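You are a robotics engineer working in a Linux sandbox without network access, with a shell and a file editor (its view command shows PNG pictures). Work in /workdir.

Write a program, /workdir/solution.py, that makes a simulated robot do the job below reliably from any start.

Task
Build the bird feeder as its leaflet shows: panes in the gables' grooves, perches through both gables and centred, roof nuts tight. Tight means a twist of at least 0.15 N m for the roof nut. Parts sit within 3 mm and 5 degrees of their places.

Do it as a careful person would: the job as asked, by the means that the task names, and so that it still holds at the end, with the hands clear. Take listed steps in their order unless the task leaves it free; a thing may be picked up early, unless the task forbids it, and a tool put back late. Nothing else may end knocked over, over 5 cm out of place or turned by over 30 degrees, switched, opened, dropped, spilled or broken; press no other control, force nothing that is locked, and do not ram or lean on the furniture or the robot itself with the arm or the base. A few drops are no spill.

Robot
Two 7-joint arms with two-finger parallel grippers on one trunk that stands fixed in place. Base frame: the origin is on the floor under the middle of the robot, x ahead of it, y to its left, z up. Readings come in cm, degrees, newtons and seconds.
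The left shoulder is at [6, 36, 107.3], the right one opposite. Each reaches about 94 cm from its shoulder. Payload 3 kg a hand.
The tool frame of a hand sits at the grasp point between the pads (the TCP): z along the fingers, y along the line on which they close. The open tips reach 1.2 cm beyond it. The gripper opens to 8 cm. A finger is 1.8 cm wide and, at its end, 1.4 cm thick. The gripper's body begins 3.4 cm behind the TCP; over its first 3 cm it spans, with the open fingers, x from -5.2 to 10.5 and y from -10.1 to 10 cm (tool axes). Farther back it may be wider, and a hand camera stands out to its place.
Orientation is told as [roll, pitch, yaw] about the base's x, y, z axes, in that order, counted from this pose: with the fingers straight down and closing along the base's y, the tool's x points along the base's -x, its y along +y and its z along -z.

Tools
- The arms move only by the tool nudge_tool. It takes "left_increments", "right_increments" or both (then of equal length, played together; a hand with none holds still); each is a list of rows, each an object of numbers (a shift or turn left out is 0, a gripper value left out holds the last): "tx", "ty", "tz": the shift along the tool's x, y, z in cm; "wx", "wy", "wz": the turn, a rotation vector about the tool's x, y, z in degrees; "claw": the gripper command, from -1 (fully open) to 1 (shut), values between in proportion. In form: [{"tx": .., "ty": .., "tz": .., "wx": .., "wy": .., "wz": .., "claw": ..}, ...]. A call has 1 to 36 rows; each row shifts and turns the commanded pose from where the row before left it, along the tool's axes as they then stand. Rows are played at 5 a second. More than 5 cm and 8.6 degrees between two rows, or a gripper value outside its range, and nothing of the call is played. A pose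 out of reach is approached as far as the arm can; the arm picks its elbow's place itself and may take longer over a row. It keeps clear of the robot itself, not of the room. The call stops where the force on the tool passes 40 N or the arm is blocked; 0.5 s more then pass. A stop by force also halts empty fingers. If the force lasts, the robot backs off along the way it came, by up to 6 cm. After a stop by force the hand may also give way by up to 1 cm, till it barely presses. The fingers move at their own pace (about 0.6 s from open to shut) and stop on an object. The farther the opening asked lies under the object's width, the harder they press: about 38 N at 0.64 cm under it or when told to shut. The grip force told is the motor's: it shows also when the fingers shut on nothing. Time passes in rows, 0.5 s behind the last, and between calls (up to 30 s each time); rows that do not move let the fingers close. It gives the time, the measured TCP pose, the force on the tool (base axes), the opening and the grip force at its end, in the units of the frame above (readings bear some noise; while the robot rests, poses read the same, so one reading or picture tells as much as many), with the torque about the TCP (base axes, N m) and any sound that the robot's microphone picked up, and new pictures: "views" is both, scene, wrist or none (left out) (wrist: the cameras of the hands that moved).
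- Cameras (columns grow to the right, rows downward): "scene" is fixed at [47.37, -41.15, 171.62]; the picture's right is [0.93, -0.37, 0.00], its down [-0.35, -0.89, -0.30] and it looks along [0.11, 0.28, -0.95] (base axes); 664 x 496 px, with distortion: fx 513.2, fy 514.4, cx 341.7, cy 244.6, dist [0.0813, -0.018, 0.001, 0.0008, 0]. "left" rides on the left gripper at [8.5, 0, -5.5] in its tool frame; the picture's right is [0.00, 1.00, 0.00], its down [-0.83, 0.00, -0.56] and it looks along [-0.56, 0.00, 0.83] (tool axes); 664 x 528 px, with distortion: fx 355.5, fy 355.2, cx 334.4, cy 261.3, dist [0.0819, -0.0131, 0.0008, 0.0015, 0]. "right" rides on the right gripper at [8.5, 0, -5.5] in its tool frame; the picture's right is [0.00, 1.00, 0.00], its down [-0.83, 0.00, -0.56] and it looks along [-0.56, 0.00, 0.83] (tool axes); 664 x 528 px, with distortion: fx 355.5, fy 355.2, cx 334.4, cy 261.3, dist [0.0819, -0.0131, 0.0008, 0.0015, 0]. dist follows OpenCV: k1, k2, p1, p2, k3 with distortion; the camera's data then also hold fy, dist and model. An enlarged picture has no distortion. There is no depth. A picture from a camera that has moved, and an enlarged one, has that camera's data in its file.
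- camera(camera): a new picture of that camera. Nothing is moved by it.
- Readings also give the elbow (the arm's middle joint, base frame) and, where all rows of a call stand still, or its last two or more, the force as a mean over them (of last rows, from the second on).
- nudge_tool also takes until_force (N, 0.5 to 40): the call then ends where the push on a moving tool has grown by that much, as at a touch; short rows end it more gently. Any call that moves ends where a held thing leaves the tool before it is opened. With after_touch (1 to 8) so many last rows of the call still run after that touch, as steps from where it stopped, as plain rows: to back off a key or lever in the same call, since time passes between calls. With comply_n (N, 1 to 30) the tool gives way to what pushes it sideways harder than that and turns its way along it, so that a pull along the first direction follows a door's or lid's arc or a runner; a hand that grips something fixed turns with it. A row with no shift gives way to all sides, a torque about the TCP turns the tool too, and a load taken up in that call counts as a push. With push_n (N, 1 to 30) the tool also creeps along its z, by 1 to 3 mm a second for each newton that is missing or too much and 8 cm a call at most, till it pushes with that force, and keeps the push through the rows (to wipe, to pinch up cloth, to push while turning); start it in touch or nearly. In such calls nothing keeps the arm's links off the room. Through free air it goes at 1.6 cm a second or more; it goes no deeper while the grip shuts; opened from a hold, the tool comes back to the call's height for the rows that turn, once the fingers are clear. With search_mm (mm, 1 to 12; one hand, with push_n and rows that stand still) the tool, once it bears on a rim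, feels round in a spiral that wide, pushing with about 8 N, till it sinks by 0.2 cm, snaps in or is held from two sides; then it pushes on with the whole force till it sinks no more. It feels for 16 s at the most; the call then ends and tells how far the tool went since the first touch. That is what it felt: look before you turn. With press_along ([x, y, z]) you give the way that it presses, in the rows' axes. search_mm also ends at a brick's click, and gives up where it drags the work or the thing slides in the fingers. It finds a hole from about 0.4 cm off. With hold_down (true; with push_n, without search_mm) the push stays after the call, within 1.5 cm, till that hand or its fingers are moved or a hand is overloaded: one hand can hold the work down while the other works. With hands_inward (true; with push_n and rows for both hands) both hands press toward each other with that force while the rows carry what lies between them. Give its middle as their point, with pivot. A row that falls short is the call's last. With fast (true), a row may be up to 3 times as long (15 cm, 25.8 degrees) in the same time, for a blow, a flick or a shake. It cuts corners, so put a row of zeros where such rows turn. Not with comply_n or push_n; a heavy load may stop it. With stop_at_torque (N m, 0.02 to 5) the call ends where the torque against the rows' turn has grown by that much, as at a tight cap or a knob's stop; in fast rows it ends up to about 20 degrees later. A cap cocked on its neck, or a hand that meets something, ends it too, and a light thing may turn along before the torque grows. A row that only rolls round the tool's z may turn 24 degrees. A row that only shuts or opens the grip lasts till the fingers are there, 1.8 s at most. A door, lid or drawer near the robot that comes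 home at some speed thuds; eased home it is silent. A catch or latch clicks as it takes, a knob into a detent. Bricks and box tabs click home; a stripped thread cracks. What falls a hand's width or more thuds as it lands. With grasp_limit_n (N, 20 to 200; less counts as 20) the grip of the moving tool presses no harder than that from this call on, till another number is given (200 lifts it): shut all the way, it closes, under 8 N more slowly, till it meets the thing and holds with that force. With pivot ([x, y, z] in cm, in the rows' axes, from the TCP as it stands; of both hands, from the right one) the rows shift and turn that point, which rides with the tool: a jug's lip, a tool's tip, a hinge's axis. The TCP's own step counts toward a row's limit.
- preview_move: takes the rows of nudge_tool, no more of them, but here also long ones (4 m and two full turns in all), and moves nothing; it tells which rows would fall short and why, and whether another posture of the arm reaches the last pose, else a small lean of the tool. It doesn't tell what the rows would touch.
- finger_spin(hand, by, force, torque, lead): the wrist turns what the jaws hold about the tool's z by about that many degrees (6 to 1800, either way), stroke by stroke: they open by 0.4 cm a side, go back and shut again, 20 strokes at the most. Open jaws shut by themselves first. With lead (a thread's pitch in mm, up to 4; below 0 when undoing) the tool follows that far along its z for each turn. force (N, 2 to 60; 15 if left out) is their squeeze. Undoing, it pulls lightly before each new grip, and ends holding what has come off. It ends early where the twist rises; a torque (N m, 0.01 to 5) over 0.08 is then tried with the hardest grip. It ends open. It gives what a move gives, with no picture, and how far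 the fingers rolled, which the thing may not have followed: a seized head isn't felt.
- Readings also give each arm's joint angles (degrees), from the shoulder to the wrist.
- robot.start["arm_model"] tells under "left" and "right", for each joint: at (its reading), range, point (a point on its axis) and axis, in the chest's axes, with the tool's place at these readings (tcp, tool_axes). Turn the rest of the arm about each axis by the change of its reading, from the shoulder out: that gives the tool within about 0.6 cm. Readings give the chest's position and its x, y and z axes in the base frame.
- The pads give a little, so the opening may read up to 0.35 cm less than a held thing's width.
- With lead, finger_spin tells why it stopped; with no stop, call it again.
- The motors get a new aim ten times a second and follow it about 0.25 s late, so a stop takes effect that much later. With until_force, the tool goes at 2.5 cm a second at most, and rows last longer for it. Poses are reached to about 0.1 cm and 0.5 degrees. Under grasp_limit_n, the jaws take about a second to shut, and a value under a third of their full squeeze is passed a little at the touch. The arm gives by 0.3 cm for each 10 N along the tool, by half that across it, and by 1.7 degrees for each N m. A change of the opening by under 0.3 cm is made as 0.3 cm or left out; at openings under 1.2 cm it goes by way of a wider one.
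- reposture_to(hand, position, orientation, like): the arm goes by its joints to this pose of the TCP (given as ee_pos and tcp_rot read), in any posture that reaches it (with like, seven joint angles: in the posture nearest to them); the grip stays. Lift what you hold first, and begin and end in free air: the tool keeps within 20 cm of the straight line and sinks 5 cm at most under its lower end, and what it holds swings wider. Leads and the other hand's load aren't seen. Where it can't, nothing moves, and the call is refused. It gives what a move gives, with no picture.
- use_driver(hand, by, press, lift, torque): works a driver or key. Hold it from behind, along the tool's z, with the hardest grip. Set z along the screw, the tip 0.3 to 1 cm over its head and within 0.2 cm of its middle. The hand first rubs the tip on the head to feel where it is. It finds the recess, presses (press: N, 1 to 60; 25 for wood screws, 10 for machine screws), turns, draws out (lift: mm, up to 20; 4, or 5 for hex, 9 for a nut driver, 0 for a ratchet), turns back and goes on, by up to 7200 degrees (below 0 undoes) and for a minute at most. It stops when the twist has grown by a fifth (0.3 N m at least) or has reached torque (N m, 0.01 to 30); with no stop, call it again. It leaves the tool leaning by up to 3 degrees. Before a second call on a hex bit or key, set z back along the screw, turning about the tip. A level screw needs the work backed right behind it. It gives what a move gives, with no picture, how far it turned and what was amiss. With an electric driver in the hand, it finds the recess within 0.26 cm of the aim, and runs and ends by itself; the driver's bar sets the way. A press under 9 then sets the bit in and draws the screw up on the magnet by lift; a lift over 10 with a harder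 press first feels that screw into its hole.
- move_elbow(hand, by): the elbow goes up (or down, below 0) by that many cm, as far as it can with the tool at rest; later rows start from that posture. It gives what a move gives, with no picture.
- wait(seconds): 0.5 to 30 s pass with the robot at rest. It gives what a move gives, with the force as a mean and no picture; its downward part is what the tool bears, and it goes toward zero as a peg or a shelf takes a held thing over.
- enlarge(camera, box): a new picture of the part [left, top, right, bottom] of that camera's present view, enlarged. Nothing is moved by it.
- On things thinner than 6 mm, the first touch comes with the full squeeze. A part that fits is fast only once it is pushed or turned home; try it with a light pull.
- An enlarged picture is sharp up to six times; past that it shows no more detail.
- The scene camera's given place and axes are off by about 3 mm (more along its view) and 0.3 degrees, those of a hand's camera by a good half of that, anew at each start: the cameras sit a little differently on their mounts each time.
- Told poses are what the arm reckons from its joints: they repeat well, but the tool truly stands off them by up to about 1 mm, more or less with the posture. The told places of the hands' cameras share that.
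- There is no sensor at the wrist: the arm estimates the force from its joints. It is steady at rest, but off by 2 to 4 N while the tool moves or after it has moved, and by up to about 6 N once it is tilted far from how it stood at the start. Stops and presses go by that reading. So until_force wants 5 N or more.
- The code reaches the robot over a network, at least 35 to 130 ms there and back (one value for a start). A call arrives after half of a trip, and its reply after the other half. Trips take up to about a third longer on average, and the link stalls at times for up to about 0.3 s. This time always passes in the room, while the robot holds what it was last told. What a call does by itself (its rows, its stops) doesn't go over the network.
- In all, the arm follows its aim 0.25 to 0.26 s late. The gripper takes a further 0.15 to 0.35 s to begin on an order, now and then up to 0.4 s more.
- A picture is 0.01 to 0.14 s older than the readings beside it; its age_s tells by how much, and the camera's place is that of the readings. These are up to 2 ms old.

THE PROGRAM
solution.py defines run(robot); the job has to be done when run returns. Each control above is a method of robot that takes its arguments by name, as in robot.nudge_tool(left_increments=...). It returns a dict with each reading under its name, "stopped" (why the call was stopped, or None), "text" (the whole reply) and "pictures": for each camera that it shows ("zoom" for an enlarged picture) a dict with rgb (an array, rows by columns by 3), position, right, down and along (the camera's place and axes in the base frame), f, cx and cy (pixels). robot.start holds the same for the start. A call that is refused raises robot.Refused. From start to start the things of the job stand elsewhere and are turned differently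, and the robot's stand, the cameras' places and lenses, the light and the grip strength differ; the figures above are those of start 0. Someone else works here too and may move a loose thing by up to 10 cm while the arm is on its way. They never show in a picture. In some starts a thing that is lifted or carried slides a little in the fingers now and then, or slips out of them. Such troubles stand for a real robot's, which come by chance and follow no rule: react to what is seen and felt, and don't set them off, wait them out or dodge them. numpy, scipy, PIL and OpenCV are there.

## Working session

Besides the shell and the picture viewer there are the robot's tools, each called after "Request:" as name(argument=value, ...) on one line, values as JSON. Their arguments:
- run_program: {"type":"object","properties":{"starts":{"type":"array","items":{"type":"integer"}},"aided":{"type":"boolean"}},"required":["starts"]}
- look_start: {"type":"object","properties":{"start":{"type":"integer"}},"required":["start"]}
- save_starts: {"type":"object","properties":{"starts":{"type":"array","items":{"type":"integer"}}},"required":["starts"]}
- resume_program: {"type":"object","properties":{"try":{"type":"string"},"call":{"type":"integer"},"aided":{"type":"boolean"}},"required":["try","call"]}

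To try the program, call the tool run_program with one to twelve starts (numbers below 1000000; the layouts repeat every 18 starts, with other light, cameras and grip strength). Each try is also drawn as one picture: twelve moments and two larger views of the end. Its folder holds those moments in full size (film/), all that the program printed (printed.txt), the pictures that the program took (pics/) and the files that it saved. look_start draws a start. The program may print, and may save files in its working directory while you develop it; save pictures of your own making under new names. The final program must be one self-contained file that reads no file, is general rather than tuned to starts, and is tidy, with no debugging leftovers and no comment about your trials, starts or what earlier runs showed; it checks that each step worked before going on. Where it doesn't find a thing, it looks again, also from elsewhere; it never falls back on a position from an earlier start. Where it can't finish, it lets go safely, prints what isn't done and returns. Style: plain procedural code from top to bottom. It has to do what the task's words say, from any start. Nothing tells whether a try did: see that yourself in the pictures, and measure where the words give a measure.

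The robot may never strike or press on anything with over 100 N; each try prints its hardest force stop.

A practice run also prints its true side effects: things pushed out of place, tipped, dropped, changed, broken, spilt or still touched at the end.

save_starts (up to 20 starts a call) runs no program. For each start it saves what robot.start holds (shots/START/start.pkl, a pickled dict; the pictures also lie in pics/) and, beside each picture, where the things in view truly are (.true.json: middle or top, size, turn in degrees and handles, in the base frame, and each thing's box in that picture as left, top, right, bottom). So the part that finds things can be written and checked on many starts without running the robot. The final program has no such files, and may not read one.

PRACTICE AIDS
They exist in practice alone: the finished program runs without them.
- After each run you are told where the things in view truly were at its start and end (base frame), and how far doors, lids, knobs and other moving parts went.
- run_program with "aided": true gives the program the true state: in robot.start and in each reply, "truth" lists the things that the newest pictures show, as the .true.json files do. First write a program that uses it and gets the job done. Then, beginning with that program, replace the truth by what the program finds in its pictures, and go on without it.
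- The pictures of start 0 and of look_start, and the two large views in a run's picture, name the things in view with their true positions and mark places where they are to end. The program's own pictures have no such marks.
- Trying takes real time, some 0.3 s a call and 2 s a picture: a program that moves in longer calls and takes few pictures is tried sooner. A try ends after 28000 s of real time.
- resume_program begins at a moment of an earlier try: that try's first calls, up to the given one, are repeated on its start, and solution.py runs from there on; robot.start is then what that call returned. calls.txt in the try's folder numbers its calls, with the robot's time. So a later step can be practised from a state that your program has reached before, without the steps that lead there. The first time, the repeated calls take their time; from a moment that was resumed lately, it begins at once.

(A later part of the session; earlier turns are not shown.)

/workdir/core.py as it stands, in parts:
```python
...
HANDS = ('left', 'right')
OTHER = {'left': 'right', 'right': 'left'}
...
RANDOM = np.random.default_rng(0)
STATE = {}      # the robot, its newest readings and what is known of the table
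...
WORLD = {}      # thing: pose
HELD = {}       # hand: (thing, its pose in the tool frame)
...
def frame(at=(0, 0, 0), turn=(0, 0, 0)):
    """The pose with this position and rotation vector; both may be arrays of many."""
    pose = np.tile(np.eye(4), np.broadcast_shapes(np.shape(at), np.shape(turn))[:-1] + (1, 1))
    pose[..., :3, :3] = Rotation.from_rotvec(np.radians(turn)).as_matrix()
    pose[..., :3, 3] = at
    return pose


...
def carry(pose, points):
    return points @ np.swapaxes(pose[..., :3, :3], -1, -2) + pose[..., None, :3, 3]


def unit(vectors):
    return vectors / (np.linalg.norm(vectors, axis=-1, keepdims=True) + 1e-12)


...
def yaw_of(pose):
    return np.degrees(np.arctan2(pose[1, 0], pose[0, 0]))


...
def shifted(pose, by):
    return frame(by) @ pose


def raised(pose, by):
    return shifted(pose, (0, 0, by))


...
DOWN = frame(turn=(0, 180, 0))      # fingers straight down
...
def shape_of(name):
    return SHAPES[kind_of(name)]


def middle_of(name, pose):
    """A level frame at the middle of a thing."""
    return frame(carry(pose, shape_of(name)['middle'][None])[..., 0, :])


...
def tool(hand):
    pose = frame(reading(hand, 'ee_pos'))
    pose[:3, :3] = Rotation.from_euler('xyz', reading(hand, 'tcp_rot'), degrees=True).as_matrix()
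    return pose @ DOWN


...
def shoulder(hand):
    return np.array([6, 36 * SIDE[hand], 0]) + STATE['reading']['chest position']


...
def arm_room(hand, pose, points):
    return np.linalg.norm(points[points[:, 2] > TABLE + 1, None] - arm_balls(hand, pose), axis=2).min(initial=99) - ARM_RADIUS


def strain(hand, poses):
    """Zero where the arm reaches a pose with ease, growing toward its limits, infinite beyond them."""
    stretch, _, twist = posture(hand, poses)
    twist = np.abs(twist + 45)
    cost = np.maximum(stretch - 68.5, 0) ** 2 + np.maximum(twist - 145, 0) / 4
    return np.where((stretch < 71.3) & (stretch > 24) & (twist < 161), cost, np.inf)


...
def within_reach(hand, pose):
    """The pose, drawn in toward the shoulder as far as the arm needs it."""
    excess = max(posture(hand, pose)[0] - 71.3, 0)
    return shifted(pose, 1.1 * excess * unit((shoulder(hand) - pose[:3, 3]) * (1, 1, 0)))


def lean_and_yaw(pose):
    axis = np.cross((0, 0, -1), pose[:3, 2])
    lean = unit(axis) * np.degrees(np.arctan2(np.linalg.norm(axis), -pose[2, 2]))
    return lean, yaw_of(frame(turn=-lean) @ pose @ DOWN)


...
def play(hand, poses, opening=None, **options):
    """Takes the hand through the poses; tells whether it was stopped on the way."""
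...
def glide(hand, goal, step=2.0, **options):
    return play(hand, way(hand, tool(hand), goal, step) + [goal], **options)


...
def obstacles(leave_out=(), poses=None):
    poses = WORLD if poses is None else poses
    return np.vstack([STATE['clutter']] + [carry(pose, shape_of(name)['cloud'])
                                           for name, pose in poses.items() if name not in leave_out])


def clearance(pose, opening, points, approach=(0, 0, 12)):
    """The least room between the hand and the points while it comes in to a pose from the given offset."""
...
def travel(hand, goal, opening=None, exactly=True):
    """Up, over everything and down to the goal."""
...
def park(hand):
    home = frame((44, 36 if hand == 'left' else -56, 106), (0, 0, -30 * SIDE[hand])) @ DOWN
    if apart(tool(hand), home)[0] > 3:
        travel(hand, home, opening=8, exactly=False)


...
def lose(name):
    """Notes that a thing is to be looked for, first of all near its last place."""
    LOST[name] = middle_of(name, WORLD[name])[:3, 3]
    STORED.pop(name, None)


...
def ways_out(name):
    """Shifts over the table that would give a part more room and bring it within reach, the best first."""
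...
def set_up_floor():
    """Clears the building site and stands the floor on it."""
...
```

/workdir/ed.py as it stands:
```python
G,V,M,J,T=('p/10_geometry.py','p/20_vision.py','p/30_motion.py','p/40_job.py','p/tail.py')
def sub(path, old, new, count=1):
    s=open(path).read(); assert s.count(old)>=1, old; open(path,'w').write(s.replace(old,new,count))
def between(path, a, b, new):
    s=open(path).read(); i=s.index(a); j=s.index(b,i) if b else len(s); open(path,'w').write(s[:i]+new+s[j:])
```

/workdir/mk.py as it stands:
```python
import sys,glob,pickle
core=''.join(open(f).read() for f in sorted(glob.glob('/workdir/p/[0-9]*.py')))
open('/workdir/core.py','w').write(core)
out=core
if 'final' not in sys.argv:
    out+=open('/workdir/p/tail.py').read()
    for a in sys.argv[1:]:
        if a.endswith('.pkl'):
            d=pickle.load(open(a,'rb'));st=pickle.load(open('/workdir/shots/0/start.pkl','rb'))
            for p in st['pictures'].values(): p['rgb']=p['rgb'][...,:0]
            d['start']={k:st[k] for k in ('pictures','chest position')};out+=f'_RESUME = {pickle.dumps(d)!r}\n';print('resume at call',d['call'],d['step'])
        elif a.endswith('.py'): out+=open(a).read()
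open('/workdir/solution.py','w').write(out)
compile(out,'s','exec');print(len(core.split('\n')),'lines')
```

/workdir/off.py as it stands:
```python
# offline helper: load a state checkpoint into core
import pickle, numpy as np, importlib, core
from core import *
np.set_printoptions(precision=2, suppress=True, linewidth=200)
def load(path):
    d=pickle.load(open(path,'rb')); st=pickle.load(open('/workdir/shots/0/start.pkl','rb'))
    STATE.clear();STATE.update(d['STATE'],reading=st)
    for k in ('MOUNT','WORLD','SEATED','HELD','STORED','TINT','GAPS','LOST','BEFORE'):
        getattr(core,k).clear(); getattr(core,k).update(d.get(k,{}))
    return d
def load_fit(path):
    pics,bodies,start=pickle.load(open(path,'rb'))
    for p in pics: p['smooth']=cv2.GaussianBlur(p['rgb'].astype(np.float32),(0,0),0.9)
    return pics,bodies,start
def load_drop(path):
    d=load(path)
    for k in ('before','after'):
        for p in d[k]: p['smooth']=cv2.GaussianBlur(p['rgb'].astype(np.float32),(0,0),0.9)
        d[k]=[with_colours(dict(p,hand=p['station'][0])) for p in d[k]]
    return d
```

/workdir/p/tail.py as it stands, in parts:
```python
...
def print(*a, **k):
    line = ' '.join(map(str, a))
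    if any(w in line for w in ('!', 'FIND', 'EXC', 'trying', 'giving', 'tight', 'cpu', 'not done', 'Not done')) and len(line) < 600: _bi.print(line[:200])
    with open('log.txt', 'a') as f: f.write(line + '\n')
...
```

```bash
cd /workdir && cat p/tail.py
```

```text
# ======== development only ========
import sys as _sys, pickle as _pk, time as _time, traceback as _tb
np.set_printoptions(precision=2, suppress=True, linewidth=220)
_N = {'fit': 0, 'call': 0}
_BRIEF = []
import builtins as _bi
def print(*a, **k):
    line = ' '.join(map(str, a))
    if any(w in line for w in ('!', 'FIND', 'EXC', 'trying', 'giving', 'tight', 'cpu', 'not done', 'Not done')) and len(line) < 600: _bi.print(line[:200])
    with open('log.txt', 'a') as f: f.write(line + '\n')
def _t(): return f"[{STATE['reading']['t']:.0f}s c{_N['call']}]"
def _p(T): return f"{T[:3,3]} {rotation_of(T)}"
def _wrap(name, after=None, before=None):
    f = globals()[name]
    def g(*a, **k):
        c = before(*a, **k) if before else None
        r = f(*a, **k)
        if after: after(r, c, *a, **k)
        return r
    globals()[name] = g
def _overlay(pic, names, poses, sways):
    im = np.zeros((528, 664, 3), np.uint8); h, w = pic['rgb'].shape[:2]; im[:h, :w] = pic['rgb'][:528, :664, ::-1]
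    v = dict(pic, pose=pic['pose'] @ sways[pic['station']])
    for n in names:
        m = match_edges(v, n, poses, .08)
        if m:
            for u, ok in zip(project(v, m['edges'], inv(v['pose']) @ poses[n])[0], m['hit']):
                cv2.circle(im, (int(round(u[0])), int(round(u[1]))), 1, (0, 255, 0) if ok else (0, 0, 255), -1)
    return im
def _fit_after(r, c, pictures, bodies, start=None, reaches=None):
    poses, found, sways = r; st = WORLD if start is None else start
    if start is not None and 'hue' in pictures[0] and _N.get('quiet', 1): return
    _N['fit'] += 1
    print(_t(), f"  fit{_N['fit']}", ' | '.join(f"{b[0][0]} q{found[b[0][0]]:.2f} d{_p(inv(b[1]) @ poses[b[0][0]] @ inv(st[b[0][0]]) @ b[1])}" for b in bodies),
          'sway', *[f"{np.linalg.norm(s[:3,3]):.2f}/{np.linalg.norm(rotation_of(s)):.2f}" for s in sways.values()])
    cv2.imwrite(f"fit{_N['fit']:03d}.jpg", np.hstack([_overlay(p, [n for b in bodies for n in b[0]], poses, sways) for p in pictures]))
    _pk.dump(([{k: v for k, v in p.items() if k not in ('smooth', 'hue', 'light')} for p in pictures], bodies, dict(st)), open(f"fit{_N['fit']:03d}.pkl", 'wb'))
def _call_after(r, c, control, **k):
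    _N['call'] += 1
    _N['grip'] = max(_N.get('grip', 0), reading('left', 'grasp_force'), reading('right', 'grasp_force'))
    if 'truth' in r: _N['truth'] = r['truth']
    heard = [l for l in r['text'].split('\n') if 'heard' in l or 'short' in l or 'slip' in l]
    if k.get('stop_at_torque') and not heard:
        h = 'left' if 'left_increments' in k else 'right'
        _N['spin'] = _N.get('spin', '') + (('T' if r['stopped'] else '.') if k['stop_at_torque'] < 0.3 else ('S' if r['stopped'] else '-'))
    elif r.get('stopped') and k.get('until_force') == 9:
        h = 'left' if 'left_increments' in k else 'right'; g = [m[-1] for m in MISSED.values() if m]
        print(_t(), '  ! touch', reading(h, 'ee_pos'), 'F', reading(h, 'force'), 'M', reading(h, 'wrist_torque'), [(inv(x) @ tool(h))[:3, 3] for x in g])
    elif (r.get('stopped') and not k.get('until_force')) or heard: print(_t(), '  !', str(r.get('stopped'))[:62], [h[-90:] for h in heard] or '', *[(reading(h, 'ee_pos'), reading(h, 'finger_gap'), HELD.get(h, '-')[0]) for h in HANDS if f'{h}_increments' in k])
def _mark(label):
    def b(*a, **k):
        print(_t(), label, *[x for x in a if isinstance(x, str)])
    return b
def _dump(tag):
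    _pk.dump(dict(STATE={k: v for k, v in STATE.items() if k not in ('robot', 'reading', 'errand')}, MOUNT=MOUNT, TINT=TINT, GAPS=GAPS, LOST=LOST, BEFORE={k: {a: b for a, b in v.items() if a not in ('smooth', 'changed')} for k, v in BEFORE.items() if tag.startswith('slip')}, WORLD=WORLD, SEATED=SEATED, HELD=HELD, STORED=STORED, call=_N['call'], step=_N.get('step', tag)), open(f"state_{tag.replace(' ','')}.pkl", 'wb'))
_wrap('raise_elbow', lambda r, c, h: abs(c[2]) > 30 and print(_t(), '  elbow', h, np.round(c), np.round(reading(h, 'joint angles'))), lambda h: reading(h, 'joint angles'))
_wrap('choose_site', None, lambda: _dump('site'))
def _checkpoint(step, *a):
    a = a or (step.__name__,)
    print(_t(), '==', *a); _N['step'] = a[0]
    _N.setdefault('done', []).append(a[0])
    if _N['done'].count(a[0]) == 1: _dump(a[0])
_wrap('fit', _fit_after); _wrap('call', _call_after)
def _find_after(r, c, g, pics):
    n = next(iter(g))
    if 1:
        print(_t(), 'FIND' if c is not None or not r or _N['call'] > 12 else 'first', n, None if c is None else c[:2, 3], '->', (WORLD[n][:2, 3], round(yaw_of(WORLD[n]))) if r else None)
        if c is not None or not r or _N['call'] > 12 or n == 'bar': _pk.dump(([{k: v for k, v in p.items() if k not in ('smooth', 'hue', 'light')} for p in pics], g, dict(WORLD), c, {k: v for k, v in STATE.items() if k not in ('robot', 'reading', 'errand')}), open(f"find{_N['call']}_{n.replace(' ', '')}.pkl", 'wb'))
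_wrap('find', _find_after, lambda g, p: WORLD.get(next(iter(g))))
def _still_after(r, c, g, *a):
    if 'top' in STATE: _N.setdefault('shares', {}).setdefault(kind_of(next(iter(g))), []).append(round(float(r[0]), 2))
_wrap('try_pose', _still_after)
_wrap('likely_poses', lambda r, c, g, p: print(_t(), '  cand', next(iter(g)), [(round(float(k), 2), q[:2, 3]) for k, q in r]))
_travel = travel
def travel(hand, goal, *a, **k):
    try: _travel(hand, goal, *a, **k)
    finally:
        d = apart(tool(hand), goal)
        if d[0] > .6 or d[1] > 2.5: print(_t(), '  ! off goal', hand, goal[:3, 3], *map(np.round, lean_and_yaw(goal)), 'by', np.array(d), 'joints', np.round(reading(hand, 'joint angles')), 'pred', np.round(posture(hand, goal))); print(STATE['reading']['text'][:500].replace('\n', ' ').ljust(600))
_wrap('choose_site', lambda r, c: print(_t(), 'site', _p(r)))
_wrap('calibrate', lambda r, c, h: print(_t(), 'mount', h, _p(MOUNT[h])))
_wrap('shut_on', lambda r, c, h, *a: r or print(_t(), '  ! shut', reading(h, 'finger_gap'), GAPS[h]))
_wrap('take', lambda r, c, n, ch: print(_t(), '  took', n, 'gap', reading(ch['hand'], 'finger_gap'), reading(ch['hand'], 'grasp_force')),
      lambda n, ch: print(_t(), 'take', n, ch['hand'], f"cost {ch['cost']:.1f}", 'grip', ch['grip'][:3, 3], 'lean/yaw', *[np.round(x) for x in lean_and_yaw(WORLD[n] @ ch['take'])], 'stretch/q7', np.round(posture(ch['hand'], WORLD[n] @ ch['take']), 1)[[0, 2]]))
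_wrap('put_down', lambda r, c, h, p: print(_t(), '  put', _p(p)))
_wrap('slide_home', lambda r, c, h, s: print(_t(), f'  slid: left {r:.2f}', 'F', reading(h, 'force'), 'off', (inv(WORLD['floor'] @ s) @ WORLD[HELD[h][0]])[:3, 3], 'q', np.round(reading(h, 'joint angles')), f"pred {posture(h, tool(h))[2]:.0f}"))
_wrap('off_seat', lambda r, c, n: print(_t(), '  seat', n, _p(r)))
_wrap('do', None, _checkpoint)
_wrap('dragged', lambda r, c, *a: _N.update(spin=_N.get('spin', '') + ('D%d' % (c - yaw_of(WORLD['floor'])) if r else '')), lambda *a: yaw_of(WORLD['floor']))
_wrap('tighten', lambda r, c, n: print(_t(), '  tight', _N.pop('spin').lstrip('-'), _N.get('grip')))
_run = run
def run(robot):
    t0 = _time.process_time()
    try:
        _run(robot) if not _RESUME else _resume(robot)
    except Exception:
        print('EXC', [f'{f.name}:{f.lineno}' for f in _tb.extract_tb(_sys.exc_info()[2]) if f.name != 'g'], repr(_sys.exc_info()[1]))
    print('shares', _N.get('shares'))
    print('cpu', round(_time.process_time() - t0), 'end', _t())
def _resume(robot):
    d = _pk.loads(_RESUME)
    STATE.update(d['STATE'], robot=robot, reading=dict(d['start'], **robot.start)); _N['call'] = d['call']
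    robot.start.setdefault('pictures', {}).update(d['start']['pictures'])
    for k in ('MOUNT', 'WORLD', 'SEATED', 'HELD', 'STORED', 'TINT', 'GAPS', 'LOST', 'BEFORE', 'MISSED'): globals()[k].update(d.get(k, {}))
    try: print('Not done', assemble((STEPS[STEPS.index(d['step']):] + LAST_CHECKS)[:_COUNT]))
    finally: withdraw()
_RESUME = None
_COUNT = 99
_DROP = {}
_play = play
def play(hand, poses, opening=None, **options):
    name = HELD.get(hand, (None,))[0]
    if name in _DROP and _sys._getframe(1).f_code.co_name == 'travel':
        k = max(1, min(int(_DROP.pop(name) * min(len(poses) - 6, 27)), len(poses) - 4)); rows = []
        for before, after in zip([tool(hand)] + poses, poses[:k + 3]):
            step = inv(before) @ after
            rows.append(dict(zip(('tx', 'ty', 'tz', 'wx', 'wy', 'wz'), map(float, np.concatenate([step[:3, 3], rotation_of(step)])))))
        rows[k]['claw'] = max(-1, 1 - (reading(hand, 'finger_gap') + 1.2) / 4)
        call('nudge_tool', **{f'{hand}_increments': rows}); call('wait', seconds=0.5)
        print(_t(), '! DROP', name, 'row', k, 'of', len(poses), 'at', reading(hand, 'ee_pos'))
        set_opening(hand, 0)
        return True
    return _play(hand, poses, opening, **options)
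def _slim(pics): return [{k: v for k, v in p.items() if k not in ('smooth', 'hue', 'light')} for p in pics]

def _recover_after(r, c):
    if set(LOST) - c: _dump(f"slip{_N['call']}")
_wrap('recover', _recover_after, lambda: set(LOST))
def _best_after(r, c, name, pictures, guesses):
    _N['fit'] += 1; pose, share = r[0]; tag = f"best{_N['fit']:03d}"
    print(_t(), ' ', tag, name, f'share {share:.2f}', middle_of(name, pose)[:3, 3], 'z', pose[:3, 2], 'y', pose[:3, 1], f'low {lowest(name, pose):.2f}', 'others', np.array([s for _, s in r[1:]]))
    cv2.imwrite(tag + '.jpg', np.hstack([_overlay(p, [name], {**WORLD, name: pose}, {p['station']: np.eye(4)}) for p in pictures]))
    _pk.dump((name, _slim(pictures), np.array(guesses), dict(WORLD), TINT), open(tag + '.pkl', 'wb'))
_wrap('ranked_fits', _best_after)
_wrap('next_grip', lambda r, c, h: print(_t(), '  next grip', r['hand'], 'seat' in r, r['take'][:3, 3], r['take'][:3, 2], f"cost {r['cost']:.1f}"))
_wrap('meeting', lambda r, c, h, t: print(_t(), '  meeting', r[:3, 3], [(np.round(lean_and_yaw(p)[0]), round(lean_and_yaw(p)[1]), np.round(posture(x, p))) for x, p in ((h, r @ inv(HELD[h][1])), (OTHER[h], r @ t))]))
_wrap('look_at_held', lambda r, c, h: print(_t(), '  held off', np.array(r), 'gap', reading(h, 'finger_gap')))
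_wrap('drag', lambda r, c, n: print(_t(), '! dragged', r, n, WORLD[n][:3, 3] - c[:3, 3]), lambda n: WORLD[n])
_wrap('other_ways', lambda r, c, n: print(_t(), '  other ways', n, len(r), f'{_time.process_time() - c:.1f}s'), lambda n: _time.process_time())
```

```bash
cd /workdir && ls runs/036_start88 | head -50; cat runs/036_start88/log.txt | cut -c1-230 | head -50
```

```text
best001.jpg
best001.pkl
best002.jpg
best002.pkl
best003.jpg
best003.pkl
calls.txt
film
film.png
find316_gable2.pkl
log.txt
pics
printed.txt
solution.py
state_gable2.pkl
[880s c303] == gable 2
[892s c308]   cand gable 2 [(0.76, array([79.5, -2.5])), (0.87, array([79.5, -5. ])), (0.82, array([80.5, -3.5])), (0.76, array([78., -4.]))]
[892s c308]   best001 gable 2 share 0.51 [81.03 -6.09 79.63] z [-0.61  0.05  0.79] y [-0.74  0.32 -0.59] low -0.02 others [0.5  0.34 0.23 0.23 0.17 0.21 0.14 0.14 0.15]
[922s c316]   best002 gable 2 share 0.89 [81.13 -6.95 76.04] z [-0.84 -0.53  0.11] y [-0.16  0.05 -0.99] low 0.04 others [0.7  0.7  0.24]
[922s c316]   best003 gable 2 share 0.89 [81.12 -6.96 76.02] z [-0.84 -0.53  0.11] y [-0.16  0.05 -0.99] low 0.02 others [0.7  0.22 0.16]
[922s c316] FIND gable 2 [86.82  1.19] -> (array([86.18, -3.81]), 121)
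[922s c316]   other ways gable 2 0 1.2s
[922s c316] ! dragged False gable 2 [0. 0. 0.]
the gable cannot be taken from where it lies; trying again
[947s c321]   elbow right [-35.   6.  37. 101.  -3.  87.   2.] [ -8.   4.   8. 101.  -0.  87.   0.]
[947s c322]   other ways gable 2 0 1.2s
[947s c322] ! dragged False gable 2 [0. 0. 0.]
the gable cannot be taken from where it lies; trying again
[959s c326]   other ways gable 2 0 0.9s
[959s c326] ! dragged False gable 2 [0. 0. 0.]
the gable cannot be taken from where it lies; trying again
[970s c330]   other ways gable 2 0 1.1s
[970s c330] ! dragged False gable 2 [0. 0. 0.]
the gable cannot be taken from where it lies; trying again
[981s c334]   other ways gable 2 0 1.1s
[981s c334] ! dragged False gable 2 [0. 0. 0.]
the gable cannot be taken from where it lies; trying again
[991s c338]   other ways gable 2 0 0.8s
[991s c338] ! dragged False gable 2 [0. 0. 0.]
the gable cannot be taken from where it lies; trying again
[1001s c342]   other ways gable 2 0 1.1s
[1001s c342] ! dragged False gable 2 [0. 0. 0.]
the gable cannot be taken from where it lies; trying again
[1012s c346]   other ways gable 2 0 0.9s
[1012s c346] ! dragged False gable 2 [0. 0. 0.]
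the gable cannot be taken from where it lies; trying again
[1022s c350]   other ways gable 2 0 0.7s
[1022s c350] ! dragged False gable 2 [0. 0. 0.]
the gable cannot be taken from where it lies; trying again
[1031s c354]   other ways gable 2 0 0.9s
[1031s c354] ! dragged False gable 2 [0. 0. 0.]
the gable cannot be taken from where it lies; trying again
[1042s c358]   other ways gable 2 0 1.3s
[1042s c358] ! dragged False gable 2 [0. 0. 0.]
the gable cannot be taken from where it lies; trying again
[1053s c362]   other ways gable 2 0 1.1s
[1053s c362] ! dragged False gable 2 [0. 0. 0.]
the gable cannot be taken from where it lies
Not done ['gable 2', 'pane 1', 'pane 2']
shares {'rack': [0.83, 0.85, 0.84, 0.85, 0.85, 0.85, 0.85, 0.85, 0.85, 0.84, 0.85, 0.85], 'rest': [0.74, 0.74, 0.75, 0.75, 0.77, 0.73, 0.73, 0.75, 0.76, 0.73, 0.75, 0.75], 'floor': [0.79, 0.79, 0.79, 0.78, 0.79, 0.78, 0.79, 0.79, 
cpu 105 end [1067s c364]
```

```bash
cd /workdir && python mk.py >/dev/null && cat > t21.py <<'E'
from off import *
import core,time
d=load('runs/035_start88/state_slip303.pkl')
pics,g,W,c,S=pickle.load(open('runs/036_start88/find316_gable2.pkl','rb'))
WORLD.clear();WORLD.update(W);STATE.update(S);HELD.clear()
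name='gable 2'
for n,p in WORLD.items(): print(n,middle_of(n,p)[:3,3],round(yaw_of(p)))
t=time.time();w=ways_out(name);print(len(w),w[:5],time.time()-t)
cloud, points = carry(WORLD[name], shape_of(name)['cloud']), obstacles([name])
near = points[np.linalg.norm(points - cloud.mean(axis=0), axis=1) < 30]
for x, hand, lean in itertools.product((0, -2.5, 2.5), HANDS, (0, 15, 30, 45)):
  out=[]
  for yaw in range(0, 360, 30):
    spot = cloud.mean(axis=0) + x * WORLD[name][:3, 0]
    top = max(cloud, key=lambda point: point[2] - 3 * np.linalg.norm(point[:2] - spot[:2]))
    outward = np.cross((0, 0, -1), unit((top - shoulder(hand)) * (1, 1, 0)))
    start = frame(top, lean * outward) @ frame(turn=(0, 0, yaw)) @ DOWN @ frame((0, 0, -1.2 - lean / 60))
    out.append((round(float(strain(hand,start)),0),round(clearance(start,0,near),1),round(arm_room(hand,start,points))))
  print(x,hand,lean,top,start[:3,2],out)
E
python t21.py
```

```text
rack [74.75  3.14 75.51] -9
pane 1 [71.08  3.71 78.06] 81
pane 2 [75.66  3.   78.06] 81
rest [ 64.18 -47.13  74.85] 95
perch 1 [ 62.09 -47.32  75.61] 95
perch 2 [ 66.27 -46.95  75.61] 95
floor [ 68.02 -12.17  82.26] 0
roof [ 86.97 -42.36  76.6 ] 90
bar [ 64.06 -27.94  75.99] 90
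nut 1 [ 78.07 -26.2   74.95] -1
nut 2 [ 71.82 -30.22  74.95] 136
ramp [ 68.02 -12.17  77.03] 0
fence 1 [68.01 -7.57 76.47] 0
fence 2 [ 68.03 -16.77  76.47] -180
gable 1 [ 74.82 -12.15  80.92] 90
gable 2 [81.13 -6.95 76.04] 121
153 [array([  2.  , -11.33,   0.  ]), array([  1.91, -10.83,   0.  ]), array([  2.08, -11.82,   0.  ]), array([  2.17, -12.31,   0.  ]), array([  1.82, -10.34,   0.  ])] 0.6804802417755127
0 left 0 [82.2  -6.11 76.51] [ 0. -0. -1.] [(inf, np.float64(-0.4), 3), (inf, np.float64(0.1), 3), (inf, np.float64(-0.2), 3), (inf, np.float64(-0.2), 3), (inf, np.float64(-0.2), 3), (inf, np.float64(-0.0), 3), (inf, np.float64(1.6), 3), (inf, np.float64(0.1), 3), (inf, np.float64(-0.2), 3), (inf, np.float64(-0.2), 3), (inf, np.float64(-0.2), 3), (inf, np.float64(-0.0), 3)]
0 left 15 [82.2  -6.11 76.51] [ 0.23 -0.13 -0.97] [(inf, np.float64(0.7), 2), (inf, np.float64(-0.1), 2), (inf, np.float64(-0.2), 2), (inf, np.float64(-0.2), 2), (inf, np.float64(-0.2), 2), (inf, np.float64(-0.1), 2), (inf, np.float64(0.1), 2), (inf, np.float64(-0.1), 2), (inf, np.float64(-0.2), 2), (inf, np.float64(-0.2), 2), (inf, np.float64(-0.2), 2), (inf, np.float64(-0.1), 2)]
0 left 30 [82.2  -6.11 76.51] [ 0.44 -0.24 -0.87] [(2.0, np.float64(-1.3), 3), (2.0, np.float64(-0.1), 3), (2.0, np.float64(-0.2), 3), (inf, np.float64(-0.2), 3), (inf, np.float64(-0.2), 3), (2.0, np.float64(-0.2), 3), (2.0, np.float64(-1.3), 3), (2.0, np.float64(-0.1), 3), (2.0, np.float64(-0.2), 3), (2.0, np.float64(-0.2), 3), (2.0, np.float64(-0.2), 3), (2.0, np.float64(-0.2), 3)]
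0 left 45 [82.2  -6.11 76.51] [ 0.62 -0.34 -0.71] [(inf, np.float64(-0.4), 3), (inf, np.float64(-0.2), 3), (inf, np.float64(-0.2), 3), (inf, np.float64(-0.2), 3), (inf, np.float64(-0.2), 3), (inf, np.float64(-0.2), 3), (inf, np.float64(-0.4), 3), (inf, np.float64(-0.2), 3), (inf, np.float64(-0.2), 3), (inf, np.float64(-0.2), 3), (inf, np.float64(-0.2), 3), (inf, np.float64(-0.2), 3)]
0 right 0 [82.2  -6.11 76.51] [ 0. -0. -1.] [(inf, np.float64(-0.4), 2), (inf, np.float64(0.1), 2), (inf, np.float64(-0.2), 2), (inf, np.float64(-0.2), 2), (inf, np.float64(-0.2), 2), (inf, np.float64(-0.0), 2), (inf, np.float64(1.6), 2), (inf, np.float64(0.1), 2), (inf, np.float64(-0.2), 2), (inf, np.float64(-0.2), 2), (inf, np.float64(-0.2), 2), (inf, np.float64(-0.0), 2)]
0 right 15 [82.2  -6.11 76.51] [ 0.24  0.09 -0.97] [(0.0, np.float64(-0.5), 0), (0.0, np.float64(-0.2), 0), (0.0, np.float64(-0.2), 0), (0.0, np.float64(-0.2), 0), (0.0, np.float64(-0.2), 0), (0.0, np.float64(-0.2), 0), (0.0, np.float64(-0.4), 0), (0.0, np.float64(-0.2), 0), (inf, np.float64(-0.2), 0), (3.0, np.float64(-0.2), 0), (0.0, np.float64(-0.2), 0), (0.0, np.float64(-0.2), 0)]
0 right 30 [82.2  -6.11 76.51] [ 0.47  0.18 -0.87] [(0.0, np.float64(-2.3), -5), (0.0, np.float64(-0.2), -5), (0.0, np.float64(-0.2), -5), (0.0, np.float64(-0.2), -5), (0.0, np.float64(-0.2), -5), (0.0, np.float64(-0.2), -5), (0.0, np.float64(-2.3), -5), (0.0, np.float64(-0.2), -5), (inf, np.float64(-0.2), -5), (3.0, np.float64(-0.2), -5), (0.0, np.float64(-0.2), -5), (0.0, np.float64(-0.2), -5)]
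0 right 45 [82.2  -6.11 76.51] [ 0.66  0.26 -0.71] [(inf, np.float64(-0.8), -3), (inf, np.float64(-0.2), -3), (inf, np.float64(-0.2), -3), (inf, np.float64(-0.2), -3), (inf, np.float64(-0.2), -3), (inf, np.float64(-0.2), -3), (inf, np.float64(-0.8), -3), (inf, np.float64(-0.2), -3), (inf, np.float64(-0.2), -3), (inf, np.float64(-0.2), -3), (inf, np.float64(-0.2), -3), (inf, np.float64(-0.2), -3)]
-2.5 left 0 [83.19 -8.26 76.24] [ 0. -0. -1.] [(inf, np.float64(-1.1), 2), (inf, np.float64(-1.0), 2), (inf, np.float64(0.1), 2), (inf, np.float64(-0.2), 2), (inf, np.float64(-0.2), 2), (inf, np.float64(-0.1), 2), (inf, np.float64(2.1), 2), (inf, np.float64(0.9), 2), (inf, np.float64(0.1), 2), (inf, np.float64(-0.2), 2), (inf, np.float64(-0.2), 2), (inf, np.float64(-0.1), 2)]
-2.5 left 15 [83.19 -8.26 76.24] [ 0.22 -0.13 -0.97] [(inf, np.float64(-0.4), 1), (inf, np.float64(-0.1), 1), (inf, np.float64(-0.2), 1), (inf, np.float64(-0.2), 1), (inf, np.float64(-0.2), 1), (inf, np.float64(-0.2), 1), (inf, np.float64(0.5), 1), (inf, np.float64(-0.1), 1), (inf, np.float64(-0.2), 1), (inf, np.float64(-0.2), 1), (inf, np.float64(-0.2), 1), (inf, np.float64(-0.2), 1)]
-2.5 left 30 [83.19 -8.26 76.24] [ 0.43 -0.25 -0.87] [(inf, np.float64(-0.6), 1), (inf, np.float64(-0.0), 1), (inf, np.float64(-0.2), 1), (inf, np.float64(-0.2), 1), (inf, np.float64(-0.2), 1), (inf, np.float64(-0.2), 1), (inf, np.float64(-0.6), 1), (inf, np.float64(-0.0), 1), (inf, np.float64(-0.2), 1), (inf, np.float64(-0.2), 1), (inf, np.float64(-0.2), 1), (inf, np.float64(-0.2), 1)]
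-2.5 left 45 [83.19 -8.26 76.24] [ 0.61 -0.35 -0.71] [(2.0, np.float64(-0.7), 0), (2.0, np.float64(-0.2), 0), (2.0, np.float64(-0.2), 0), (inf, np.float64(-0.2), 0), (inf, np.float64(-0.2), 0), (2.0, np.float64(-0.2), 0), (2.0, np.float64(-0.7), 0), (2.0, np.float64(-0.2), 0), (2.0, np.float64(-0.2), 0), (2.0, np.float64(-0.2), 0), (2.0, np.float64(-0.2), 0), (2.0, np.float64(-0.2), 0)]
-2.5 right 0 [83.19 -8.26 76.24] [ 0. -0. -1.] [(inf, np.float64(-1.1), 2), (inf, np.float64(-1.0), 2), (inf, np.float64(0.1), 2), (inf, np.float64(-0.2), 2), (inf, np.float64(-0.2), 2), (inf, np.float64(-0.1), 2), (inf, np.float64(2.1), 2), (inf, np.float64(0.9), 2), (inf, np.float64(0.1), 2), (inf, np.float64(-0.2), 2), (inf, np.float64(-0.2), 2), (inf, np.float64(-0.1), 2)]
-2.5 right 15 [83.19 -8.26 76.24] [ 0.24  0.09 -0.97] [(0.0, np.float64(-0.3), -1), (0.0, np.float64(-0.0), -1), (0.0, np.float64(-0.1), -1), (0.0, np.float64(-0.2), -1), (0.0, np.float64(-0.2), -1), (0.0, np.float64(-0.2), -1), (0.0, np.float64(0.3), -1), (0.0, np.float64(-0.0), -1), (inf, np.float64(-0.1), -1), (2.0, np.float64(-0.2), -1), (0.0, np.float64(-0.2), -1), (0.0, np.float64(-0.2), -1)]
-2.5 right 30 [83.19 -8.26 76.24] [ 0.47  0.17 -0.87] [(0.0, np.float64(-1.5), -4), (0.0, np.float64(-0.1), -4), (0.0, np.float64(-0.2), -4), (0.0, np.float64(-0.2), -4), (0.0, np.float64(-0.2), -4), (0.0, np.float64(0.0), -4), (0.0, np.float64(-1.5), -4), (0.0, np.float64(-0.1), -4), (inf, np.float64(-0.2), -4), (2.0, np.float64(-0.2), -4), (0.0, np.float64(-0.2), -4), (0.0, np.float64(0.0), -4)]
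-2.5 right 45 [83.19 -8.26 76.24] [ 0.67  0.24 -0.71] [(inf, np.float64(-0.2), -2), (inf, np.float64(-0.2), -2), (inf, np.float64(-0.2), -2), (inf, np.float64(-0.2), -2), (inf, np.float64(-0.2), -2), (inf, np.float64(-0.2), -2), (inf, np.float64(-0.2), -2), (inf, np.float64(-0.2), -2), (inf, np.float64(-0.2), -2), (inf, np.float64(-0.2), -2), (inf, np.float64(-0.2), -2), (inf, np.float64(-0.2), -2)]
2.5 left 0 [80.79 -4.27 76.84] [ 0. -0. -1.] [(inf, np.float64(1.3), 4), (inf, np.float64(-0.1), 4), (inf, np.float64(-0.1), 4), (inf, np.float64(-0.1), 4), (inf, np.float64(-0.2), 4), (inf, np.float64(-0.2), 4), (inf, np.float64(1.1), 4), (inf, np.float64(-0.1), 4), (inf, np.float64(-0.1), 4), (inf, np.float64(-0.1), 4), (inf, np.float64(-0.2), 4), (inf, np.float64(-0.2), 4)]
2.5 left 15 [80.79 -4.27 76.84] [ 0.23 -0.12 -0.97] [(inf, np.float64(-0.1), 4), (inf, np.float64(-0.2), 4), (inf, np.float64(-0.2), 4), (inf, np.float64(-0.1), 4), (inf, np.float64(-0.2), 4), (inf, np.float64(-0.2), 4), (inf, np.float64(-0.1), 4), (inf, np.float64(-0.2), 4), (inf, np.float64(-0.2), 4), (inf, np.float64(-0.1), 4), (inf, np.float64(-0.2), 4), (inf, np.float64(-0.2), 4)]
2.5 left 30 [80.79 -4.27 76.84] [ 0.44 -0.24 -0.87] [(0.0, np.float64(-0.0), 4), (0.0, np.float64(-0.2), 4), (0.0, np.float64(-0.2), 4), (inf, np.float64(-0.2), 4), (inf, np.float64(-0.2), 4), (0.0, np.float64(-0.2), 4), (0.0, np.float64(-0.0), 4), (0.0, np.float64(-0.2), 4), (0.0, np.float64(-0.2), 4), (0.0, np.float64(-0.2), 4), (0.0, np.float64(-0.2), 4), (0.0, np.float64(-0.2), 4)]
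2.5 left 45 [80.79 -4.27 76.84] [ 0.62 -0.34 -0.71] [(inf, np.float64(-0.2), 5), (inf, np.float64(-0.2), 5), (inf, np.float64(-0.2), 5), (inf, np.float64(-0.2), 5), (inf, np.float64(-0.2), 5), (inf, np.float64(-0.2), 5), (inf, np.float64(-0.2), 5), (inf, np.float64(-0.2), 5), (inf, np.float64(-0.2), 5), (inf, np.float64(-0.2), 5), (inf, np.float64(-0.2), 5), (inf, np.float64(-0.2), 5)]
2.5 right 0 [80.79 -4.27 76.84] [ 0. -0. -1.] [(inf, np.float64(1.3), 3), (inf, np.float64(-0.1), 3), (inf, np.float64(-0.1), 3), (inf, np.float64(-0.1), 3), (inf, np.float64(-0.2), 3), (inf, np.float64(-0.2), 3), (inf, np.float64(1.1), 3), (inf, np.float64(-0.1), 3), (inf, np.float64(-0.1), 3), (inf, np.float64(-0.1), 3), (inf, np.float64(-0.2), 3), (inf, np.float64(-0.2), 3)]
2.5 right 15 [80.79 -4.27 76.84] [ 0.24  0.1  -0.97] [(0.0, np.float64(-0.5), 1), (0.0, np.float64(-0.2), 1), (0.0, np.float64(-0.2), 1), (0.0, np.float64(-0.2), 1), (0.0, np.float64(-0.2), 1), (0.0, np.float64(-0.2), 1), (0.0, np.float64(-0.5), 1), (0.0, np.float64(-0.2), 1), (inf, np.float64(-0.2), 1), (3.0, np.float64(-0.2), 1), (0.0, np.float64(-0.2), 1), (0.0, np.float64(-0.2), 1)]
2.5 right 30 [80.79 -4.27 76.84] [ 0.46  0.2  -0.87] [(0.0, np.float64(-0.6), -5), (0.0, np.float64(-0.2), -5), (0.0, np.float64(-0.2), -5), (0.0, np.float64(-0.2), -5), (0.0, np.float64(-0.2), -5), (0.0, np.float64(-0.2), -5), (0.0, np.float64(-0.6), -5), (0.0, np.float64(-0.2), -5), (inf, np.float64(-0.2), -5), (3.0, np.float64(-0.2), -5), (0.0, np.float64(-0.2), -5), (0.0, np.float64(-0.2), -5)]
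2.5 right 45 [80.79 -4.27 76.84] [ 0.65  0.28 -0.71] [(inf, np.float64(-0.2), -3), (inf, np.float64(-0.2), -3), (inf, np.float64(0.1), -3), (inf, np.float64(0.0), -3), (inf, np.float64(0.0), -3), (inf, np.float64(-0.2), -3), (inf, np.float64(-0.2), -3), (inf, np.float64(-0.2), -3), (inf, np.float64(0.1), -3), (inf, np.float64(0.0), -3), (inf, np.float64(0.0), -3), (inf, np.float64(-0.2), -3)]
```

View /workdir/runs/036_start88/best003.jpg

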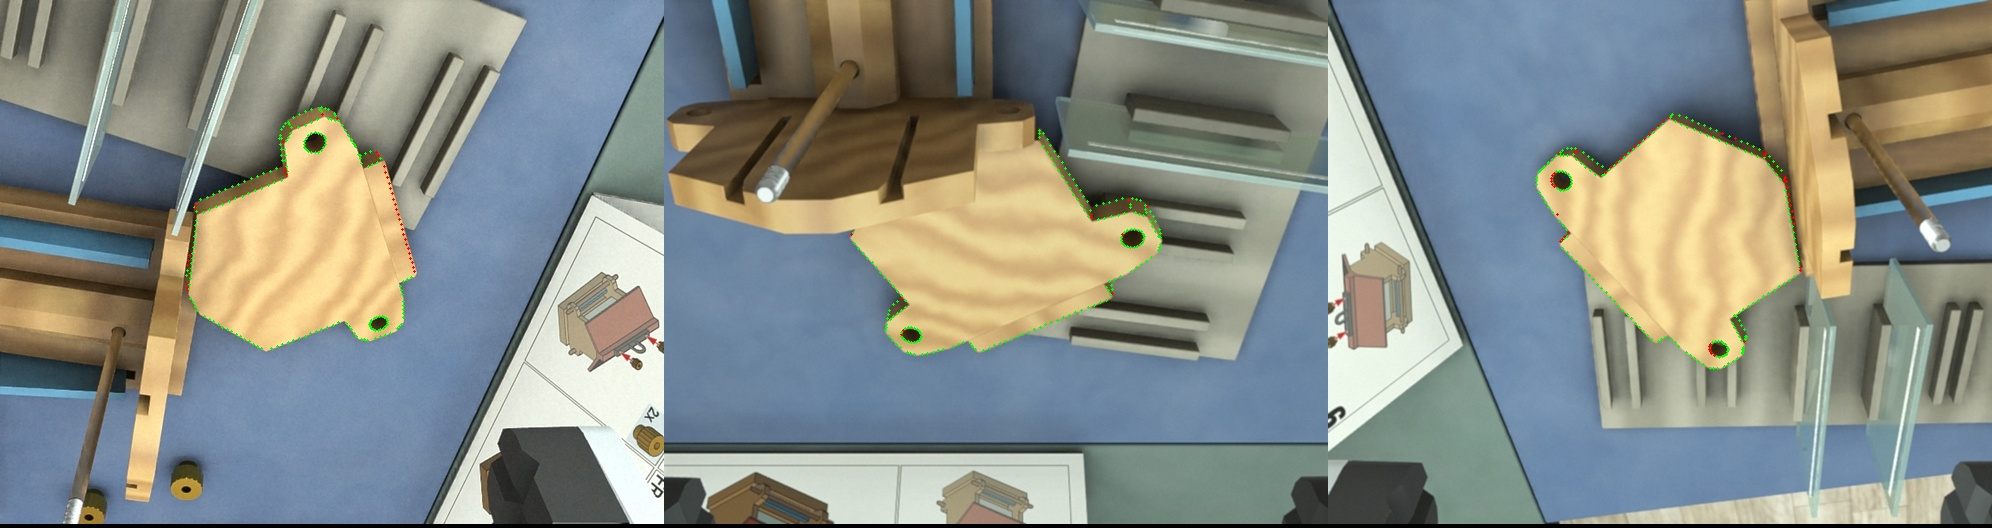

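```bash
cd /workdir && cat > e1.py <<'E'
from ed import *
between(J,"def drag(name):","def set_up_floor():",'''def fingertip_poses(name, points, count=4000):
    """Hands and poses with which the shut fingertips bear on the top of a part, the best few."""
    cloud, starts = carry(WORLD[name], shape_of(name)['cloud']), []
    spots = 0.8 * cloud[RANDOM.integers(len(cloud), size=count)] + 0.2 * cloud.mean(axis=0)
    tops = np.array([cloud[np.argmax(cloud[:, 2] - 3 * np.linalg.norm(cloud[:, :2] - spot[:2], axis=1))] for spot in spots])
    leans, yaws = RANDOM.uniform(-32, 32, (count, 3)) * (1, 1, 0), RANDOM.uniform(-180, 180, (count, 1)) * (0, 0, 1)
    lean = np.linalg.norm(leans, axis=1)
    poses = frame(tops, leans) @ frame(turn=yaws) @ DOWN @ frame(np.outer(1.2 + lean / 60, (0, 0, -1)))
    costs = np.array([strain(hand, poses) for hand in HANDS]) + np.linalg.norm(tops - cloud.mean(axis=0), axis=1) + lean / 10
    for side, i in zip(*np.unravel_index(np.argsort(costs, axis=None)[:2000], costs.shape)):
        if costs[side, i] < 18 and len(starts) < 30 and clearance(poses[i], 0, points) > 0.3:
            starts += [(HANDS[side], poses[i])] * int(arm_room(HANDS[side], poses[i], points) > 0)
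    return starts


def drag(name):
    """Draws a part that is hemmed in toward more room, with the fingertips pressed on it; tells whether it did."""
    points = obstacles([name])
    points = points[np.linalg.norm(points - WORLD[name][:3, 3], axis=1) < 40]
    for shift, (hand, start) in itertools.product(ways_out(name)[:160:3], fingertip_poses(name, points)):
        end = shifted(start, shift)
        if strain(hand, end) < 8 and clearance(end, 0, points, -shift) > 0.3 and arm_room(hand, end, points) > 0:
            park(OTHER[hand])
            travel(hand, within_reach(hand, raised(start, 3)), opening=0)
            play(hand, [raised(start, height) for height in np.arange(2.8, -1, -0.2)], until_force=6)
            glide(hand, shifted(tool(hand), shift), 0.4, push_n=7, press_along=list(-start[2, :3]))
            glide(hand, within_reach(hand, raised(tool(hand), 6)))
            WORLD[name] = shifted(WORLD[name], shift)
            lose(name)
            return True
    return False


''')
E
python e1.py; python mk.py >/dev/null && cat > t21.py <<'E'
from off import *
import core,time
d=load('runs/035_start88/state_slip303.pkl')
pics,g,W,c,S=pickle.load(open('runs/036_start88/find316_gable2.pkl','rb'))
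WORLD.clear();WORLD.update(W);STATE.update(S);HELD.clear()
name='gable 2'
t=time.time();w=ways_out(name)
points = obstacles([name]);points = points[np.linalg.norm(points - WORLD[name][:3, 3], axis=1) < 40]
st=fingertip_poses(name,points);print(len(st),time.time()-t)
for h,p in st[:30]: print(h,p[:3,3],lean_and_yaw(p),strain(h,p))
for shift, (hand, start) in itertools.product(w[:160:3], st):
    end = shifted(start, shift)
    if strain(hand, end) < 8 and clearance(end, 0, points, -shift) > 0.3 and arm_room(hand, end, points) > 0:
        print(shift,hand,start[:3,3],lean_and_yaw(start));break
print(time.time()-t)
E
python t21.py
```

```text
13 3.433573007583618
right [80.99 -5.46 78.05] (array([ 4.15, -6.82,  0.  ]), np.float64(-2.2178507060689294)) 2.3980001793051438
right [81.93 -7.17 77.9 ] (array([13.58, -4.45,  0.  ]), np.float64(-164.8803737739398)) 2.750260344368207
right [ 82.01 -10.48  77.67] (array([ 9.94, -5.65,  0.  ]), np.float64(-173.03255479602143)) 0.5103661585073926
right [ 82.06 -10.71  77.74] (array([17.96, -3.17,  0.  ]), np.float64(-171.761008365679)) 0.9113646632654187
right [ 82.35 -10.72  77.54] (array([ 1.62, -6.98,  0.  ]), np.float64(162.17601821749759)) 1.715563925974351
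right [ 82.61 -10.31  77.65] (array([15.95, -3.35,  0.  ]), np.float64(-173.2410213810077)) 2.6378880089293744
right [ 82.55 -10.14  77.6 ] (array([ 9.95, -5.82,  0.  ]), np.float64(-147.77085832309257)) 4.428327404603057
right [ 85.09 -10.23  77.28] (array([ 25.3 , -11.92,   0.  ]), np.float64(-172.75864108094365)) 3.2099119767205
left [83.1  -2.31 77.9 ] (array([-26.8 , -18.98,  -0.  ]), np.float64(169.2091585227543)) 3.7217692113265826
right [84.35 -9.85 77.38] (array([16.48, -6.43,  0.  ]), np.float64(156.28015371976653)) 6.1793829472890796
right [80.21 -1.64 78.39] (array([ 6.87, -4.33,  0.  ]), np.float64(-159.1916167757892)) 7.129162871019782
left [80.7  -0.66 78.44] (array([-19.23,  -4.82,  -0.  ]), np.float64(4.188834339770326)) 6.478545214147761
right [ 83.89 -10.45  77.5 ] (array([24.74, -2.96,  0.  ]), np.float64(-167.01245405630684)) 7.561413031283434
[  2.   -11.33   0.  ] right [81.93 -7.17 77.9 ] (array([13.58, -4.45,  0.  ]), np.float64(-164.8803737739398))
3.4497907161712646
```

```bash
cd /workdir && cat > xd.py <<'E'
_DROP = {}
_COUNT = 3
E
python mk.py runs/035_start88/state_slip303.pkl xd.py
```

```text
resume at call 303 gable 2
1860 lines
```

Request:
resume_program(try="035_start88", call=303)

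```text
start 88: the program ran to its end; ended at 1147 s after 75 calls; force stops 0; side effects: none; picture: runs/037_start88/film.png
truly, at the start (base frame, cm): feeder floor middle [84.1, -20.6, 82.3], turned -113.0 degrees; gable middle [80.9, 2.2, 80.6], turned -9.0 degrees; seed fence middle [62.4, 5.1, 76.2], turned -99.0 degrees; window pane middle [71.0, 3.7, 78.1], turned -99.0 degrees; perch middle [62.1, -47.2, 75.6], turned -85.0 degrees; gable middle [86.8, 1.3, 80.6], turned -9.0 degrees; seed fence middle [66.6, 4.4, 76.2], turned -99.0 degrees; window pane middle [75.5, 3.0, 78.1], turned -99.0 degrees; perch middle [66.3, -46.8, 75.6], turned -85.0 degrees; seed ramp middle [73.5, -44.1, 75.0], turned -68.0 degrees; roof middle [86.9, -42.1, 76.6], turned -90.0 degrees; hanger bar middle [63.0, -22.9, 76.0], turned -112.0 degrees; roof nut middle [72.5, -21.8, 74.9], turned -14.0 degrees; roof nut middle [71.8, -30.0, 74.9], turned -81.0 degrees; dowel rest middle [64.2, -47.0, 74.8], turned -85.0 degrees; apricot jam jar middle [68.5, -63.0, 77.3], turned -86.0 degrees
truly, at the end (base frame, cm): feeder floor middle [68.0, -12.1, 82.3], turned 0.0 degrees; gable middle [74.8, -12.1, 80.8], turned 0.0 degrees; seed fence middle [68.0, -7.5, 76.4], turned 0.0 degrees; window pane middle [71.1, 3.8, 78.1], turned -99.0 degrees; perch middle [62.1, -47.2, 75.6], turned -85.0 degrees; gable middle [83.9, -16.6, 74.6], turned -157.0 degrees; seed fence middle [67.6, -16.7, 77.0], turned 0.0 degrees; window pane middle [75.6, 3.1, 78.1], turned -99.0 degrees; perch middle [66.3, -46.8, 75.6], turned -85.0 degrees; seed ramp middle [68.0, -12.1, 77.0], turned 0.0 degrees; roof middle [86.9, -42.1, 76.6], turned -90.0 degrees; hanger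 bar middle [64.0, -27.8, 76.0], turned -90.0 degrees; roof nut middle [78.0, -26.0, 74.9], turned -62.0 degrees; roof nut middle [71.8, -30.0, 74.9], turned -81.0 degrees; dowel rest middle [64.2, -47.0, 74.8], turned -85.0 degrees; apricot jam jar middle [68.5, -63.0, 77.3], turned -86.0 degrees
[926s c316] FIND gable 2 [86.82  1.19] -> (array([86.18, -3.81]), 121)
[966s c321] ! dragged True gable 2 [  2.   -11.33   0.  ]
the gable had to be drawn out first; trying again
[1015s c335] FIND gable 2 [ 88.18 -15.13] -> (array([ 89.42, -14.41]), 113)
[1015s c335] ! dragged False gable 2 [0. 0. 0.]
the gable cannot be taken from where it lies; trying again
[1040s c340] ! dragged False gable 2 [0. 0. 0.]
the gable cannot be taken from where it lies; trying again
[1050s c344] ! dragged False gable 2 [0. 0. 0.]
the gable cannot be taken from where it lies; trying again
[1062s c348] ! dragged False gable 2 [0. 0. 0.]
the gable cannot be taken from where it lies; trying again
[1073s c352] ! dragged False gable 2 [0. 0. 0.]
the gable cannot be taken from where it lies; trying again
[1083s c356] ! dragged False gable 2 [0. 0. 0.]
the gable cannot be taken from where it lies; trying again
[1094s c360] ! dragged False gable 2 [0. 0. 0.]
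the gable cannot be taken from where it lies; trying again
[1105s c364] ! dragged False gable 2 [0. 0. 0.]
the gable cannot be taken from where it lies; trying again
[1114s c368] ! dragged False gable 2 [0. 0. 0.]
the gable cannot be taken from where it lies; trying again
[1124s c372] ! dragged False gable 2 [0. 0. 0.]
the gable cannot be taken from where it lies; trying again
[1134s c376] ! dragged False gable 2 [0. 0. 0.]
Not done ['gable 2', 'pane 1', 'pane 2']
cpu 138 end [1147s c378]
```

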